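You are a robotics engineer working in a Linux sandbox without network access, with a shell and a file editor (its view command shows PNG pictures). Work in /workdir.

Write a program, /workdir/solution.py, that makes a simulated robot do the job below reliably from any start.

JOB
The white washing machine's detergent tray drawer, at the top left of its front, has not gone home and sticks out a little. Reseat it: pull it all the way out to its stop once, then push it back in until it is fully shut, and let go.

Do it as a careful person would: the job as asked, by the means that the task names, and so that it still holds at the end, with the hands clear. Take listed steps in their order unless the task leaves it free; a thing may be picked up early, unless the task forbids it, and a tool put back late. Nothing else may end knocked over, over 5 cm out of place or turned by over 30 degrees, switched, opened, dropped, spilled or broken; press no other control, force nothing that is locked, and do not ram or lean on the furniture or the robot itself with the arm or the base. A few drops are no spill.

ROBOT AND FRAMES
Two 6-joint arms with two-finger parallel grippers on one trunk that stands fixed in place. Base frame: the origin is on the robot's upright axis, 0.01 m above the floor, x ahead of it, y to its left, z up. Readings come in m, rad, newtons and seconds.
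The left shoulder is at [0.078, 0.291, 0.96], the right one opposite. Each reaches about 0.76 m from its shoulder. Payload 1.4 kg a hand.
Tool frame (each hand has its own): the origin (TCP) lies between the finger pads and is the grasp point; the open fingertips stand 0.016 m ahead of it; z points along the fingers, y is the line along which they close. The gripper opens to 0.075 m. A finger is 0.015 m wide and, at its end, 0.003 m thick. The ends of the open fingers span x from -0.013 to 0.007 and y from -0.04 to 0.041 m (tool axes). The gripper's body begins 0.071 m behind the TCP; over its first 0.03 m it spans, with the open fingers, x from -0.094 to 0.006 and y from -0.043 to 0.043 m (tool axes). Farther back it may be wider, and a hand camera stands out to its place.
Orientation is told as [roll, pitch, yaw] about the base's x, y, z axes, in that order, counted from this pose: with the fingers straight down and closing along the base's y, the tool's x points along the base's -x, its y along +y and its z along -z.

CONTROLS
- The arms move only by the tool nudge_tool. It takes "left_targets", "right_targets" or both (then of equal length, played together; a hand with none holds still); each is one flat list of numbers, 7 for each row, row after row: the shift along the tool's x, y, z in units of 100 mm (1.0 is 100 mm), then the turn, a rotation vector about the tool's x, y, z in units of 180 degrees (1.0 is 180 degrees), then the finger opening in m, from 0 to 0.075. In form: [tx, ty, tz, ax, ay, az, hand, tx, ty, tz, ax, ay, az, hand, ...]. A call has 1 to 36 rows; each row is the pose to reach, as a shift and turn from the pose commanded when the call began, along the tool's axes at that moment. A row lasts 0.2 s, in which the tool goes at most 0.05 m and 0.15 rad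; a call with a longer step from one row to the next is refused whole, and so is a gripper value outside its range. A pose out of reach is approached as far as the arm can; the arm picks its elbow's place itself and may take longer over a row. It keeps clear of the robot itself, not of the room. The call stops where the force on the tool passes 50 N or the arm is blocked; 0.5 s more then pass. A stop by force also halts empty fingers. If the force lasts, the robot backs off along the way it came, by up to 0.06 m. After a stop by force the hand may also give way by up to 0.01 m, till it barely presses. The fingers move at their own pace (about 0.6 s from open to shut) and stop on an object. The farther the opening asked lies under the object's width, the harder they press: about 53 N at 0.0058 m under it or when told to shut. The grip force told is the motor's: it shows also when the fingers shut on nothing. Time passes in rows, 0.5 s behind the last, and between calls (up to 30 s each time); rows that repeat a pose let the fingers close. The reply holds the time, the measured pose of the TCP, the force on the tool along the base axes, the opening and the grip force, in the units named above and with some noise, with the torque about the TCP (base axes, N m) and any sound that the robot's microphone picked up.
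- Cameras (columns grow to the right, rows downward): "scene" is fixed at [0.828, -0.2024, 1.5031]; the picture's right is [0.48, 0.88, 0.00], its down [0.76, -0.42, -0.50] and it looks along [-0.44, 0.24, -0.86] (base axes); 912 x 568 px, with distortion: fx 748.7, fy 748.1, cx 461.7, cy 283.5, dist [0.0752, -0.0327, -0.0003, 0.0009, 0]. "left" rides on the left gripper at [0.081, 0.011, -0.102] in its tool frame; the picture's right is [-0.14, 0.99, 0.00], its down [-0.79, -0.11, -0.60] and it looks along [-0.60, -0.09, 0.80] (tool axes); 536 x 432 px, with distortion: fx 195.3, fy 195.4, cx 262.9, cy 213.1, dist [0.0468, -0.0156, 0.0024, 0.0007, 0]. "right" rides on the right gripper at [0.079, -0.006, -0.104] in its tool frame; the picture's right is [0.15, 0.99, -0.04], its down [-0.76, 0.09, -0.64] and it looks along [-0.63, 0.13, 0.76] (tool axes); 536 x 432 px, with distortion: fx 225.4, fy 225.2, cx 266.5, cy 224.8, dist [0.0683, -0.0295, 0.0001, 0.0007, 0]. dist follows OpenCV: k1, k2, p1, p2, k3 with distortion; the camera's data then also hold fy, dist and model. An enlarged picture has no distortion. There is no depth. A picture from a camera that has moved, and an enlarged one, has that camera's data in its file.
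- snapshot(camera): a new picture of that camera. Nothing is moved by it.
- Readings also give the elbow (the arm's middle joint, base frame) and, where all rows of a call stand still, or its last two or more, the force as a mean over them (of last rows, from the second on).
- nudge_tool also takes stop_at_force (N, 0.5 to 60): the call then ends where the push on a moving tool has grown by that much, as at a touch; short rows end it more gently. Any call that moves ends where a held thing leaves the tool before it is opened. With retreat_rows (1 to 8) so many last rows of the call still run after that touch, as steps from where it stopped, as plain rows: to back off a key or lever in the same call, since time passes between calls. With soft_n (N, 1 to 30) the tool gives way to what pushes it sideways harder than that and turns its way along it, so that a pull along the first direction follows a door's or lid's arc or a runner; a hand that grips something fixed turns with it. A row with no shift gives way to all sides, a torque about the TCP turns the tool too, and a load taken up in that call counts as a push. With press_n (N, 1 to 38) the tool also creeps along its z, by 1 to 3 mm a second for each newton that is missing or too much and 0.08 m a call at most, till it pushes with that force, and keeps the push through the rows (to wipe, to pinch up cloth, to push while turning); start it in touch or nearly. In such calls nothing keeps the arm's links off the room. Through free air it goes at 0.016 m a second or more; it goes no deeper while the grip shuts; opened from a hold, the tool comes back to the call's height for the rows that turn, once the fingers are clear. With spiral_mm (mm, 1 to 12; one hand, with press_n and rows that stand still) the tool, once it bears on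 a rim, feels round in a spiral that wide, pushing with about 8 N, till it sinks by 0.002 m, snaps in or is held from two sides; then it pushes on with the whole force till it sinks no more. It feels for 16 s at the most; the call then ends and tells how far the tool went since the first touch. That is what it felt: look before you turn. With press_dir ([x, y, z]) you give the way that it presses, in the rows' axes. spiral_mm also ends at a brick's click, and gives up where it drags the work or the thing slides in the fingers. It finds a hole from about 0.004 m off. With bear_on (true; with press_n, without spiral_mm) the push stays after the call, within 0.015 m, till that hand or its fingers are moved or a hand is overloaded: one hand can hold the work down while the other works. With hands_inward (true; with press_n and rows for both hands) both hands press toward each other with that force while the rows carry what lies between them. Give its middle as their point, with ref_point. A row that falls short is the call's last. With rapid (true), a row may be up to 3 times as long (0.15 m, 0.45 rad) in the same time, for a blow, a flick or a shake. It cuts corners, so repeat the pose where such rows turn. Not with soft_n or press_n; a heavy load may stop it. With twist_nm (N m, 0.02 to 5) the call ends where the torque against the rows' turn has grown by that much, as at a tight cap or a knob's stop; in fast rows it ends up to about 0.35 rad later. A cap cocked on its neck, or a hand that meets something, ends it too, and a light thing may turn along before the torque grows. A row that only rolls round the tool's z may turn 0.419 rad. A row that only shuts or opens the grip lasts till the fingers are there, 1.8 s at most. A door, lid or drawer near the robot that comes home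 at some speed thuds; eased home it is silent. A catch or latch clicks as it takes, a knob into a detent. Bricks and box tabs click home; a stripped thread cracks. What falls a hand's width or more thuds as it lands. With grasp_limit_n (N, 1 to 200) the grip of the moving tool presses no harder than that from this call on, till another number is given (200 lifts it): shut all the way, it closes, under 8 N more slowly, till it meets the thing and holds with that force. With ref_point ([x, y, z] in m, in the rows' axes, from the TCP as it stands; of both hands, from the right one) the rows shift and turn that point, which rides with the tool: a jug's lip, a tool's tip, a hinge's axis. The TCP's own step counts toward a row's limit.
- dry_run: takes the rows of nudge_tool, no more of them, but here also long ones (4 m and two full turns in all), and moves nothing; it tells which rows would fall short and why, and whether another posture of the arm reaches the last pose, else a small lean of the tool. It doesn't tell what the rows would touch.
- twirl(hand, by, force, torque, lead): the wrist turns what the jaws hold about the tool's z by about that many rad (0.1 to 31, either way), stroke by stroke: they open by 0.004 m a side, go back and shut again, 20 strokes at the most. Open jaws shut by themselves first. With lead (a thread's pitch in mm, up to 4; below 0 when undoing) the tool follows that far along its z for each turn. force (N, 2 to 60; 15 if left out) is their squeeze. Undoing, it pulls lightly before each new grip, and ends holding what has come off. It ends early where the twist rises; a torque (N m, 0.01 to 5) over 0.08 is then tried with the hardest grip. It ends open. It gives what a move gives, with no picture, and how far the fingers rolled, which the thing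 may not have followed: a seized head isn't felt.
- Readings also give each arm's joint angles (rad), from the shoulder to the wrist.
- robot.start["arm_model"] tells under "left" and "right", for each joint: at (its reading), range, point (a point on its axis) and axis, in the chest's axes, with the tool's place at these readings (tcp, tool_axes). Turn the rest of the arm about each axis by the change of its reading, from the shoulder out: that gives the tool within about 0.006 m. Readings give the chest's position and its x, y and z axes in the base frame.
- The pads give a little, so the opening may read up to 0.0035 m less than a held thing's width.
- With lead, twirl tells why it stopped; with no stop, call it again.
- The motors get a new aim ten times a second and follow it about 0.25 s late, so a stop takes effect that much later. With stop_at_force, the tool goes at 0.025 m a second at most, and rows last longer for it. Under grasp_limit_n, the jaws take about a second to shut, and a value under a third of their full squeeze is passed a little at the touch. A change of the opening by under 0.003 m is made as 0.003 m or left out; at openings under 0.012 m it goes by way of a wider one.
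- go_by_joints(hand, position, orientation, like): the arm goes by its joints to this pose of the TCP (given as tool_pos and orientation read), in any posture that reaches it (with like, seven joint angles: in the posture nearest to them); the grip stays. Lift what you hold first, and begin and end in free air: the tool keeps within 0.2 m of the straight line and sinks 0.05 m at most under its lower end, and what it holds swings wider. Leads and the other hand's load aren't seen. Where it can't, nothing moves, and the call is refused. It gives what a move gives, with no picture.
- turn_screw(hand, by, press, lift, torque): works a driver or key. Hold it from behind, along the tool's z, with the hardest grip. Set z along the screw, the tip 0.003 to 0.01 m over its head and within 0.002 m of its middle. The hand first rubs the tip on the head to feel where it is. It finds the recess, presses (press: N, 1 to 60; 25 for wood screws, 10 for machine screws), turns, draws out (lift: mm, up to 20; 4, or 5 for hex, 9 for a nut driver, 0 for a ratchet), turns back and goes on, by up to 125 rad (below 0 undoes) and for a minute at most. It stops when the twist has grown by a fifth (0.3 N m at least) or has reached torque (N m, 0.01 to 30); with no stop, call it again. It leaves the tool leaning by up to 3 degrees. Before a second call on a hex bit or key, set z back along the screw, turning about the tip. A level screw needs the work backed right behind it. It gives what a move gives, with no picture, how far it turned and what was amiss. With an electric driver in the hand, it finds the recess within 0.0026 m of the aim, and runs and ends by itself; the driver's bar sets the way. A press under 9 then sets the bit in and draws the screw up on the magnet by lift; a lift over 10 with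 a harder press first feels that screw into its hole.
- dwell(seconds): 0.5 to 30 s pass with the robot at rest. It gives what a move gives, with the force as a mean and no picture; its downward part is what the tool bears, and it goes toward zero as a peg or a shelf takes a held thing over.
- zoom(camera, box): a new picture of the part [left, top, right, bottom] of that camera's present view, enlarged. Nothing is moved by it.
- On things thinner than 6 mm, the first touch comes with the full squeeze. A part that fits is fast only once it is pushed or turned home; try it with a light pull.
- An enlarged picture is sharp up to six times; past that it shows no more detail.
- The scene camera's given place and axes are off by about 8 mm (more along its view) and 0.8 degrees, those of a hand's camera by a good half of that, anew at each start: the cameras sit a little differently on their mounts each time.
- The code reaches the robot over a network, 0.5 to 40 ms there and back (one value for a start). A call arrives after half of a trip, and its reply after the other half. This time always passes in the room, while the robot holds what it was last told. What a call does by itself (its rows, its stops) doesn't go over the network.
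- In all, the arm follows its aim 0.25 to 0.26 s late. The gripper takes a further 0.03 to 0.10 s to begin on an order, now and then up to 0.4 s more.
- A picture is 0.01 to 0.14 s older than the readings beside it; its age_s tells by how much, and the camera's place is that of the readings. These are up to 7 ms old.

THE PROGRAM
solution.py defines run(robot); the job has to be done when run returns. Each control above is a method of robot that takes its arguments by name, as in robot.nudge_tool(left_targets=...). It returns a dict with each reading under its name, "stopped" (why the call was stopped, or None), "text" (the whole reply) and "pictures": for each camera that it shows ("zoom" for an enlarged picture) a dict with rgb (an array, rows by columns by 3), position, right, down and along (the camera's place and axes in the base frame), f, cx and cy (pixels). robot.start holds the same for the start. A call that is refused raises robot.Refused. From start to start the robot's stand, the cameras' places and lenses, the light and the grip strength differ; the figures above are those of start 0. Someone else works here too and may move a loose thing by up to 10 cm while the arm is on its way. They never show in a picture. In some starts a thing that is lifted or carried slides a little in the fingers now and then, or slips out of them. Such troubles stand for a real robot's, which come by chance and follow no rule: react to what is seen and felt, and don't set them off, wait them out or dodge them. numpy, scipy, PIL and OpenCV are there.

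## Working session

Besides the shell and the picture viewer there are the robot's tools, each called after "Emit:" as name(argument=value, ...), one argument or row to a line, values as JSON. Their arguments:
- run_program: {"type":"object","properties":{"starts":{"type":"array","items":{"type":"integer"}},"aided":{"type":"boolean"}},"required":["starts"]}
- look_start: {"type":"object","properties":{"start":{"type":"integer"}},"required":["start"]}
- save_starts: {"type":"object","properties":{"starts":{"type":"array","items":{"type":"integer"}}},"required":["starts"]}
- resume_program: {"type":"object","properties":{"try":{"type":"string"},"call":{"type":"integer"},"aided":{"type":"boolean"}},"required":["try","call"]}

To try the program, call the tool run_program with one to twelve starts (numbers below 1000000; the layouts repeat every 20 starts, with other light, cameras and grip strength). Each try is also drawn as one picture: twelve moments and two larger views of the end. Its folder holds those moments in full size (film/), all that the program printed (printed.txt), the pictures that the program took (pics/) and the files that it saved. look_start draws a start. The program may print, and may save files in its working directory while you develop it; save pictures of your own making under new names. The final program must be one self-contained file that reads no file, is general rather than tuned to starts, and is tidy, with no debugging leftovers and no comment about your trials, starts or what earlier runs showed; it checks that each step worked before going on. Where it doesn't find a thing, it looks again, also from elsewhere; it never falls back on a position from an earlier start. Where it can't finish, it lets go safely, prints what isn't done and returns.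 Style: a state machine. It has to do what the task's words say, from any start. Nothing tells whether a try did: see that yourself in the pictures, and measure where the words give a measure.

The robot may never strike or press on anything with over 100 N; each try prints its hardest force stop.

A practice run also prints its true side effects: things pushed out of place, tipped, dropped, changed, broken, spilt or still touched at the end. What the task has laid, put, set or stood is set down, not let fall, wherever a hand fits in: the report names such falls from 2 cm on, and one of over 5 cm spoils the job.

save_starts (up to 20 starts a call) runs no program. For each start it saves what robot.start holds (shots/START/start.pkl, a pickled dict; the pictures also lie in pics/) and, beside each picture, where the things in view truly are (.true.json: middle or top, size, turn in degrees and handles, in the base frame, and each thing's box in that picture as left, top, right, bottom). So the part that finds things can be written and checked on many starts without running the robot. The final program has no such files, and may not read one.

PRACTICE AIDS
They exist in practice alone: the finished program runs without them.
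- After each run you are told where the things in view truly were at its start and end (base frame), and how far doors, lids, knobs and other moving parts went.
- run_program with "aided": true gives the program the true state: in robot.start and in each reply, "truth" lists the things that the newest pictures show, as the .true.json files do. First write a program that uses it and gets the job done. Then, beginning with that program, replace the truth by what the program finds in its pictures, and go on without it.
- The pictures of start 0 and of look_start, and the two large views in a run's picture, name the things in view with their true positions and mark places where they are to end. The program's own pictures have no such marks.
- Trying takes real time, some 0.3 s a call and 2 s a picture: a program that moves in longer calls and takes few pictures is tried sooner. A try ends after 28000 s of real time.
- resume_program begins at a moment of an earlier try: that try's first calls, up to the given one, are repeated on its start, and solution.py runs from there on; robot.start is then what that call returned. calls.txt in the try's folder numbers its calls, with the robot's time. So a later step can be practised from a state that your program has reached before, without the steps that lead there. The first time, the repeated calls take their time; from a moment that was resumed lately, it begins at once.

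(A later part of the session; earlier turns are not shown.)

Emit:
run_program(
  starts=[520342,531882,542907,553468,564129,575650,586771,597292,608834,619355,630476,641997],
)

```text
start 520342: the program ran to its end; ended at 140 s after 84 calls; force stops 0; side effects: none; picture: runs/030_start520342/film.png
truly, at the start (base frame, m): detergent drawer middle [0.57, 0.067, 0.823], slid to 0.0212 (shut 0.0, open 0.159); steel mixing bowl middle [0.58, 0.26, 0.994], turned -106.0 degrees; dish brush middle [0.568, 0.51, 0.959], turned -123.0 degrees
truly, at the end (base frame, m): detergent drawer middle [0.586, 0.081, 0.823], slid to 0.0 (shut 0.0, open 0.159); steel mixing bowl middle [0.58, 0.26, 0.994], turned -106.0 degrees; dish brush middle [0.568, 0.51, 0.959], turned -123.0 degrees
truly, parts that move: detergent drawer slides from 0 (shut) to 159 (open) mm: 21.2 at the start, -0 to 158.9 on the way, 0 at the end; washing machine programme dial turns from 0 (shut) to 300 (open) degrees: 0 at the start, 0 to 0 on the way, 0 at the end
The drawer met its stop after 0.143 m.
The drawer is home, 0.021 m deeper than it was found.
Done: the drawer was pulled out to its stop and is shut.

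start 531882: the program ran to its end; ended at 148 s after 90 calls; force stops 0; side effects: none; picture: runs/030_start531882/film.png
truly, at the start (base frame, m): detergent drawer middle [0.57, 0.067, 0.823], slid to 0.0212 (shut 0.0, open 0.159); dish brush middle [0.568, 0.51, 0.959], turned -123.0 degrees; steel mixing bowl middle [0.58, 0.26, 0.994], turned -106.0 degrees; washing machine programme dial middle [0.71, -0.147, 0.829], turned to 0.0 degrees (shut 0.0, open 300.0)
truly, at the end (base frame, m): detergent drawer middle [0.586, 0.081, 0.823], slid to 0.0 (shut 0.0, open 0.159); dish brush middle [0.568, 0.51, 0.959], turned -123.0 degrees; washing machine programme dial middle [0.71, -0.147, 0.829], turned to 0.0 degrees (shut 0.0, open 300.0); steel mixing bowl middle [0.58, 0.26, 0.994], turned -106.0 degrees
truly, parts that move: detergent drawer slides from 0 (shut) to 159 (open) mm: 21.2 at the start, -0 to 158.9 on the way, 0 at the end; washing machine programme dial turns from 0 (shut) to 300 (open) degrees: 0 at the start, 0 to 0 on the way, 0 at the end
The drawer met its stop after 0.143 m.
The drawer is home, 0.021 m deeper than it was found.
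Done: the drawer was pulled out to its stop and is shut.

start 542907: the program ran to its end; ended at 128 s after 75 calls; force stops 0; side effects: none; picture: runs/030_start542907/film.png
truly, at the start (base frame, m): detergent drawer middle [0.752, -0.003, 0.735], slid to 0.0191 (shut 0.0, open 0.143); dish brush middle [0.698, 0.345, 0.857], turned -152.0 degrees
truly, at the end (base frame, m): detergent drawer middle [0.765, 0.012, 0.735], slid to 0.0001 (shut 0.0, open 0.143); steel mixing bowl middle [0.792, 0.174, 0.889], turned -94.0 degrees; dish brush middle [0.698, 0.345, 0.857], turned -152.0 degrees
truly, parts that move: detergent drawer slides from 0 (shut) to 143 (open) mm: 19.1 at the start, -0 to 142.9 on the way, 0.1 at the end; washing machine programme dial turns from 0 (shut) to 300 (open) degrees: -0 at the start, -0 to -0 on the way, -0 at the end; right sink cupboard door turns from 0 (shut) to 88 (open) degrees: 0 at the start, 0 to 0 on the way, 0 at the end
The drawer met its stop after 0.130 m.
The drawer is home, 0.018 m deeper than it was found.
Done: the drawer was pulled out to its stop and is shut.

start 553468: the program ran to its end; ended at 127 s after 74 calls; force stops 0; side effects: none; picture: runs/030_start553468/film.png
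truly, at the start (base frame, m): detergent drawer middle [0.682, -0.012, 0.809], slid to 0.0207 (shut 0.0, open 0.156); dish brush middle [0.662, 0.379, 0.942], turned -131.0 degrees
truly, at the end (base frame, m): detergent drawer middle [0.697, 0.003, 0.809], slid to 0.0001 (shut 0.0, open 0.156); washing machine programme dial middle [0.825, -0.217, 0.815], turned to 0.0 degrees (shut 0.0, open 300.0); dish brush middle [0.662, 0.379, 0.942], turned -131.0 degrees
truly, parts that move: detergent drawer slides from 0 (shut) to 156 (open) mm: 20.7 at the start, 0.1 to 155.5 on the way, 0.1 at the end; washing machine programme dial turns from 0 (shut) to 300 (open) degrees: 0 at the start, 0 to 0 on the way, 0 at the end
The drawer met its stop after 0.142 m.
The drawer is home, 0.020 m deeper than it was found.
Done: the drawer was pulled out to its stop and is shut.

start 564129: the program ran to its end; ended at 140 s after 80 calls; force stops 0; side effects: none; picture: runs/030_start564129/film.png
truly, at the start (base frame, m): detergent drawer middle [0.72, -0.024, 0.815], slid to 0.0212 (shut 0.0, open 0.159); dish brush middle [0.66, 0.351, 0.951], turned -139.0 degrees
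truly, at the end (base frame, m): detergent drawer middle [0.735, -0.009, 0.815], slid to 0.0 (shut 0.0, open 0.159); washing machine programme dial middle [0.874, -0.228, 0.821], turned to 0.0 degrees (shut 0.0, open 300.0); dish brush middle [0.66, 0.351, 0.951], turned -139.0 degrees
truly, parts that move: detergent drawer slides from 0 (shut) to 159 (open) mm: 21.2 at the start, -0 to 158.8 on the way, 0 at the end; washing machine programme dial turns from 0 (shut) to 300 (open) degrees: 0 at the start, 0 to 0 on the way, 0 at the end
The drawer met its stop after 0.145 m.
The drawer is home, 0.020 m deeper than it was found.
Done: the drawer was pulled out to its stop and is shut.

start 575650: the program ran to its end; ended at 139 s after 80 calls; force stops 0; side effects: none; picture: runs/030_start575650/film.png
truly, at the start (base frame, m): detergent drawer middle [0.674, 0.032, 0.832], slid to 0.0214 (shut 0.0, open 0.161); dish brush middle [0.634, 0.503, 0.97], turned -118.0 degrees
truly, at the end (base frame, m): detergent drawer middle [0.688, 0.048, 0.832], slid to 0.0 (shut 0.0, open 0.161); washing machine programme dial middle [0.841, -0.165, 0.838], turned to 0.0 degrees (shut 0.0, open 300.0); dish brush middle [0.634, 0.503, 0.97], turned -118.0 degrees; sponge middle [0.951, -0.077, 0.966]; steel mixing bowl middle [0.709, 0.25, 1.005], turned -105.0 degrees
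truly, parts that move: detergent drawer slides from 0 (shut) to 161 (open) mm: 21.4 at the start, 0 to 160.5 on the way, 0 at the end; washing machine programme dial turns from 0 (shut) to 300 (open) degrees: 0 at the start, 0 to 0 on the way, 0 at the end; washing machine power key slides from 0 (shut) to 3 (open) mm: -0 at the start, -0 to -0 on the way, -0 at the end
The drawer met its stop after 0.146 m.
The drawer is home, 0.021 m deeper than it was found.
Done: the drawer was pulled out to its stop and is shut.

start 586771: the program ran to its end; ended at 133 s after 77 calls; force stops 0; side effects: none; picture: runs/030_start586771/film.png
truly, at the start (base frame, m): detergent drawer middle [0.733, -0.08, 0.8], slid to 0.0207 (shut 0.0, open 0.155)
truly, at the end (base frame, m): detergent drawer middle [0.749, -0.067, 0.8], slid to 0.0 (shut 0.0, open 0.155); washing machine programme dial middle [0.859, -0.296, 0.805], turned to 0.0 degrees (shut 0.0, open 300.0); steel mixing bowl middle [0.804, 0.115, 0.967], turned -131.0 degrees; sponge middle [0.996, -0.239, 0.929]; washing machine power key middle [0.966, -0.416, 0.779], slid to -0.0 (shut 0.0, open 0.003)
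truly, parts that move: detergent drawer slides from 0 (shut) to 155 (open) mm: 20.7 at the start, -0 to 155.3 on the way, 0 at the end; washing machine programme dial turns from 0 (shut) to 300 (open) degrees: 0 at the start, 0 to 0 on the way, 0 at the end; washing machine power key slides from 0 (shut) to 3 (open) mm: -0 at the start, -0 to -0 on the way, -0 at the end
The drawer met its stop after 0.140 m.
The drawer is home, 0.020 m deeper than it was found.
Done: the drawer was pulled out to its stop and is shut.

start 597292: the program ran to its end; ended at 133 s after 81 calls; force stops 0; side effects: none; picture: runs/030_start597292/film.png
truly, at the start (base frame, m): detergent drawer middle [0.706, -0.073, 0.738], slid to 0.0192 (shut 0.0, open 0.144); washing machine programme dial middle [0.82, -0.275, 0.744], turned to 0.0 degrees (shut 0.0, open 300.0); dish brush middle [0.695, 0.292, 0.862], turned -153.0 degrees; steel mixing bowl middle [0.755, 0.075, 0.894], turned -174.0 degrees
truly, at the end (base frame, m): detergent drawer middle [0.721, -0.061, 0.738], slid to 0.0 (shut 0.0, open 0.144); washing machine programme dial middle [0.82, -0.275, 0.744], turned to 0.0 degrees (shut 0.0, open 300.0); steel mixing bowl middle [0.755, 0.075, 0.894], turned -174.0 degrees; dish brush middle [0.695, 0.292, 0.862], turned -153.0 degrees; sponge middle [0.966, -0.277, 0.859]
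truly, parts that move: detergent drawer slides from 0 (shut) to 144 (open) mm: 19.2 at the start, 0 to 144.3 on the way, 0 at the end; washing machine programme dial turns from 0 (shut) to 300 (open) degrees: 0 at the start, 0 to 0 on the way, 0 at the end; right sink cupboard door turns from 0 (shut) to 88 (open) degrees: 0 at the start, 0 to 0 on the way, 0 at the end
The drawer met its stop after 0.132 m.
The drawer is home, 0.019 m deeper than it was found.
Done: the drawer was pulled out to its stop and is shut.

start 608834: the program ran to its end; ended at 135 s after 78 calls; force stops 0; side effects: none; picture: runs/030_start608834/film.png
truly, at the start (base frame, m): detergent drawer middle [0.655, 0.051, 0.836], slid to 0.0213 (shut 0.0, open 0.16); dish brush middle [0.573, 0.441, 0.973], turned -127.0 degrees
truly, at the end (base frame, m): detergent drawer middle [0.669, 0.067, 0.836], slid to 0.0 (shut 0.0, open 0.16); dish brush middle [0.573, 0.441, 0.973], turned -127.0 degrees; washing machine programme dial middle [0.814, -0.151, 0.842], turned to 0.0 degrees (shut 0.0, open 300.0); sponge middle [0.939, -0.098, 0.969]; steel mixing bowl middle [0.71, 0.269, 1.008], turned -151.0 degrees; washing machine power key middle [0.94, -0.258, 0.814], slid to -0.0 (shut 0.0, open 0.003)
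truly, parts that move: detergent drawer slides from 0 (shut) to 160 (open) mm: 21.3 at the start, 0 to 159.8 on the way, 0 at the end; washing machine programme dial turns from 0 (shut) to 300 (open) degrees: 0 at the start, 0 to 0 on the way, 0 at the end; washing machine power key slides from 0 (shut) to 3 (open) mm: -0 at the start, -0 to -0 on the way, -0 at the end
The drawer met its stop after 0.144 m.
The drawer is home, 0.020 m deeper than it was found.
Done: the drawer was pulled out to its stop and is shut.

start 619355: the program ran to its end; ended at 133 s after 79 calls; force stops 0; side effects: none; picture: runs/030_start619355/film.png
truly, at the start (base frame, m): detergent drawer middle [0.684, -0.036, 0.741], slid to 0.0193 (shut 0.0, open 0.145); dish brush middle [0.639, 0.36, 0.864], turned -140.0 degrees; kitchen tap spout middle [0.652, 0.638, 1.151], turned to 0.0 degrees (shut 0.0, open 60.0); kitchen tap lever middle [0.742, 0.629, 0.917], turned to -0.0 degrees (shut 0.0, open 40.0); sugar jar middle [0.803, 0.416, 0.894], turned -56.0 degrees; washing machine programme dial middle [0.823, -0.223, 0.746], turned to -0.0 degrees (shut 0.0, open 300.0)
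truly, at the end (base frame, m): detergent drawer middle [0.698, -0.023, 0.741], slid to 0.0 (shut 0.0, open 0.145); dish brush middle [0.639, 0.36, 0.864], turned -140.0 degrees; kitchen tap spout middle [0.652, 0.638, 1.151], turned to 0.0 degrees (shut 0.0, open 60.0); kitchen tap lever middle [0.742, 0.629, 0.917], turned to -0.0 degrees (shut 0.0, open 40.0); steel mixing bowl middle [0.728, 0.184, 0.897], turned -136.0 degrees; sponge middle [0.966, -0.111, 0.861]; sugar jar middle [0.803, 0.416, 0.894], turned -56.0 degrees
truly, parts that move: detergent drawer slides from 0 (shut) to 145 (open) mm: 19.3 at the start, -0 to 144.5 on the way, 0 at the end; kitchen tap spout turns from 0 (shut) to 60 (open) degrees: 0 at the start, 0 to 0 on the way, 0 at the end; kitchen tap lever turns from 0 (shut) to 40 (open) degrees: -0 at the start, -0 to -0 on the way, -0 at the end; washing machine programme dial turns from 0 (shut) to 300 (open) degrees: -0 at the start, -0 to -0 on the way, -0 at the end; right sink cupboard door turns from 0 (shut) to 88 (open) degrees: 0 at the start, 0 to 0 on the way, 0 at the end
The drawer met its stop after 0.133 m.
The drawer is home, 0.019 m deeper than it was found.
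Done: the drawer was pulled out to its stop and is shut.

start 630476: the program ran to its end; ended at 127 s after 74 calls; force stops 0; side effects: none; picture: runs/030_start630476/film.png
truly, at the start (base frame, m): detergent drawer middle [0.694, -0.096, 0.739], slid to 0.0191 (shut 0.0, open 0.144)
truly, at the end (base frame, m): detergent drawer middle [0.709, -0.084, 0.739], slid to 0.0 (shut 0.0, open 0.144); washing machine programme dial middle [0.805, -0.299, 0.744], turned to 0.0 degrees (shut 0.0, open 300.0); sponge middle [0.919, -0.229, 0.858]; steel mixing bowl middle [0.8, 0.064, 0.893], turned 163.0 degrees; washing machine power key middle [0.901, -0.412, 0.719], slid to -0.0 (shut 0.0, open 0.003)
truly, parts that move: detergent drawer slides from 0 (shut) to 144 (open) mm: 19.1 at the start, -0 to 143.6 on the way, 0 at the end; washing machine programme dial turns from 0 (shut) to 300 (open) degrees: 0 at the start, 0 to 0 on the way, 0 at the end; washing machine power key slides from 0 (shut) to 3 (open) mm: -0 at the start, -0 to -0 on the way, -0 at the end; washing machine start key slides from 0 (shut) to 3 (open) mm: -0 at the start, -0 to -0 on the way, -0 at the end; right sink cupboard door turns from 0 (shut) to 88 (open) degrees: 0 at the start, 0 to 0 on the way, 0 at the end
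The drawer met its stop after 0.132 m.
The drawer is home, 0.019 m deeper than it was found.
Done: the drawer was pulled out to its stop and is shut.

start 641997: the program ran to its end; ended at 136 s after 81 calls; force stops 0; side effects: none; picture: runs/030_start641997/film.png
truly, at the start (base frame, m): detergent drawer middle [0.651, 0.015, 0.801], slid to 0.0207 (shut 0.0, open 0.155); dish brush middle [0.605, 0.382, 0.933], turned -114.0 degrees
truly, at the end (base frame, m): detergent drawer middle [0.665, 0.03, 0.801], slid to 0.0 (shut 0.0, open 0.155); dish brush middle [0.605, 0.382, 0.933], turned -114.0 degrees; steel mixing bowl middle [0.724, 0.225, 0.967], turned -92.0 degrees
truly, parts that move: detergent drawer slides from 0 (shut) to 155 (open) mm: 20.7 at the start, -0 to 154.9 on the way, 0 at the end; washing machine programme dial turns from 0 (shut) to 300 (open) degrees: 0 at the start, 0 to 0 on the way, 0 at the end
The drawer met its stop after 0.141 m.
The drawer is home, 0.021 m deeper than it was found.
Done: the drawer was pulled out to its stop and is shut.
```

```bash
cd /workdir && for r in 027_start400 027_start403 027_start407 028_start421 028_start420; do echo -n "$r: "; tail -16 runs/$r/calls.txt | awk '{printf "%s(%.1f) ", substr($4,1,4), $2-p; p=$2} END {print ""}'; done; grep -nE "truth|open\(|pickle|imwrite|start [0-9]" solution.py; md5sum solution.py
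```

```text
027_start400: nudg(111.7) nudg(1.9) nudg(1.9) nudg(1.9) nudg(1.6) nudg(1.3) nudg(1.3) nudg(1.3) nudg(0.9) snap(0.0) nudg(1.4) nudg(1.1) nudg(2.1) nudg(1.2) snap(0.0) nudg(2.1) 
027_start403: nudg(110.2) nudg(1.5) nudg(1.5) nudg(1.3) nudg(1.3) nudg(1.3) nudg(1.3) nudg(1.0) nudg(1.1) snap(0.0) nudg(1.2) nudg(1.1) nudg(2.1) nudg(1.1) snap(0.0) nudg(2.3) 
027_start407: nudg(103.5) nudg(5.9) nudg(6.1) nudg(2.4) nudg(1.9) nudg(1.9) nudg(1.6) nudg(1.3) nudg(1.2) snap(0.0) nudg(1.4) nudg(1.2) nudg(1.9) nudg(1.1) snap(0.1) nudg(2.2) 
028_start421: nudg(120.3) nudg(1.5) nudg(1.3) nudg(1.3) nudg(1.4) nudg(1.3) nudg(1.3) nudg(1.3) nudg(0.9) snap(0.0) nudg(1.2) nudg(1.1) nudg(2.1) nudg(1.2) snap(0.0) nudg(2.1) 
028_start420: nudg(111.9) nudg(2.2) nudg(2.1) nudg(1.9) nudg(1.7) nudg(1.1) nudg(1.1) nudg(1.2) nudg(1.1) snap(0.0) nudg(1.4) nudg(1.1) nudg(2.1) nudg(1.1) snap(0.0) nudg(2.2) 
0399eadea3193535c0874b25abc244a5  solution.py
```

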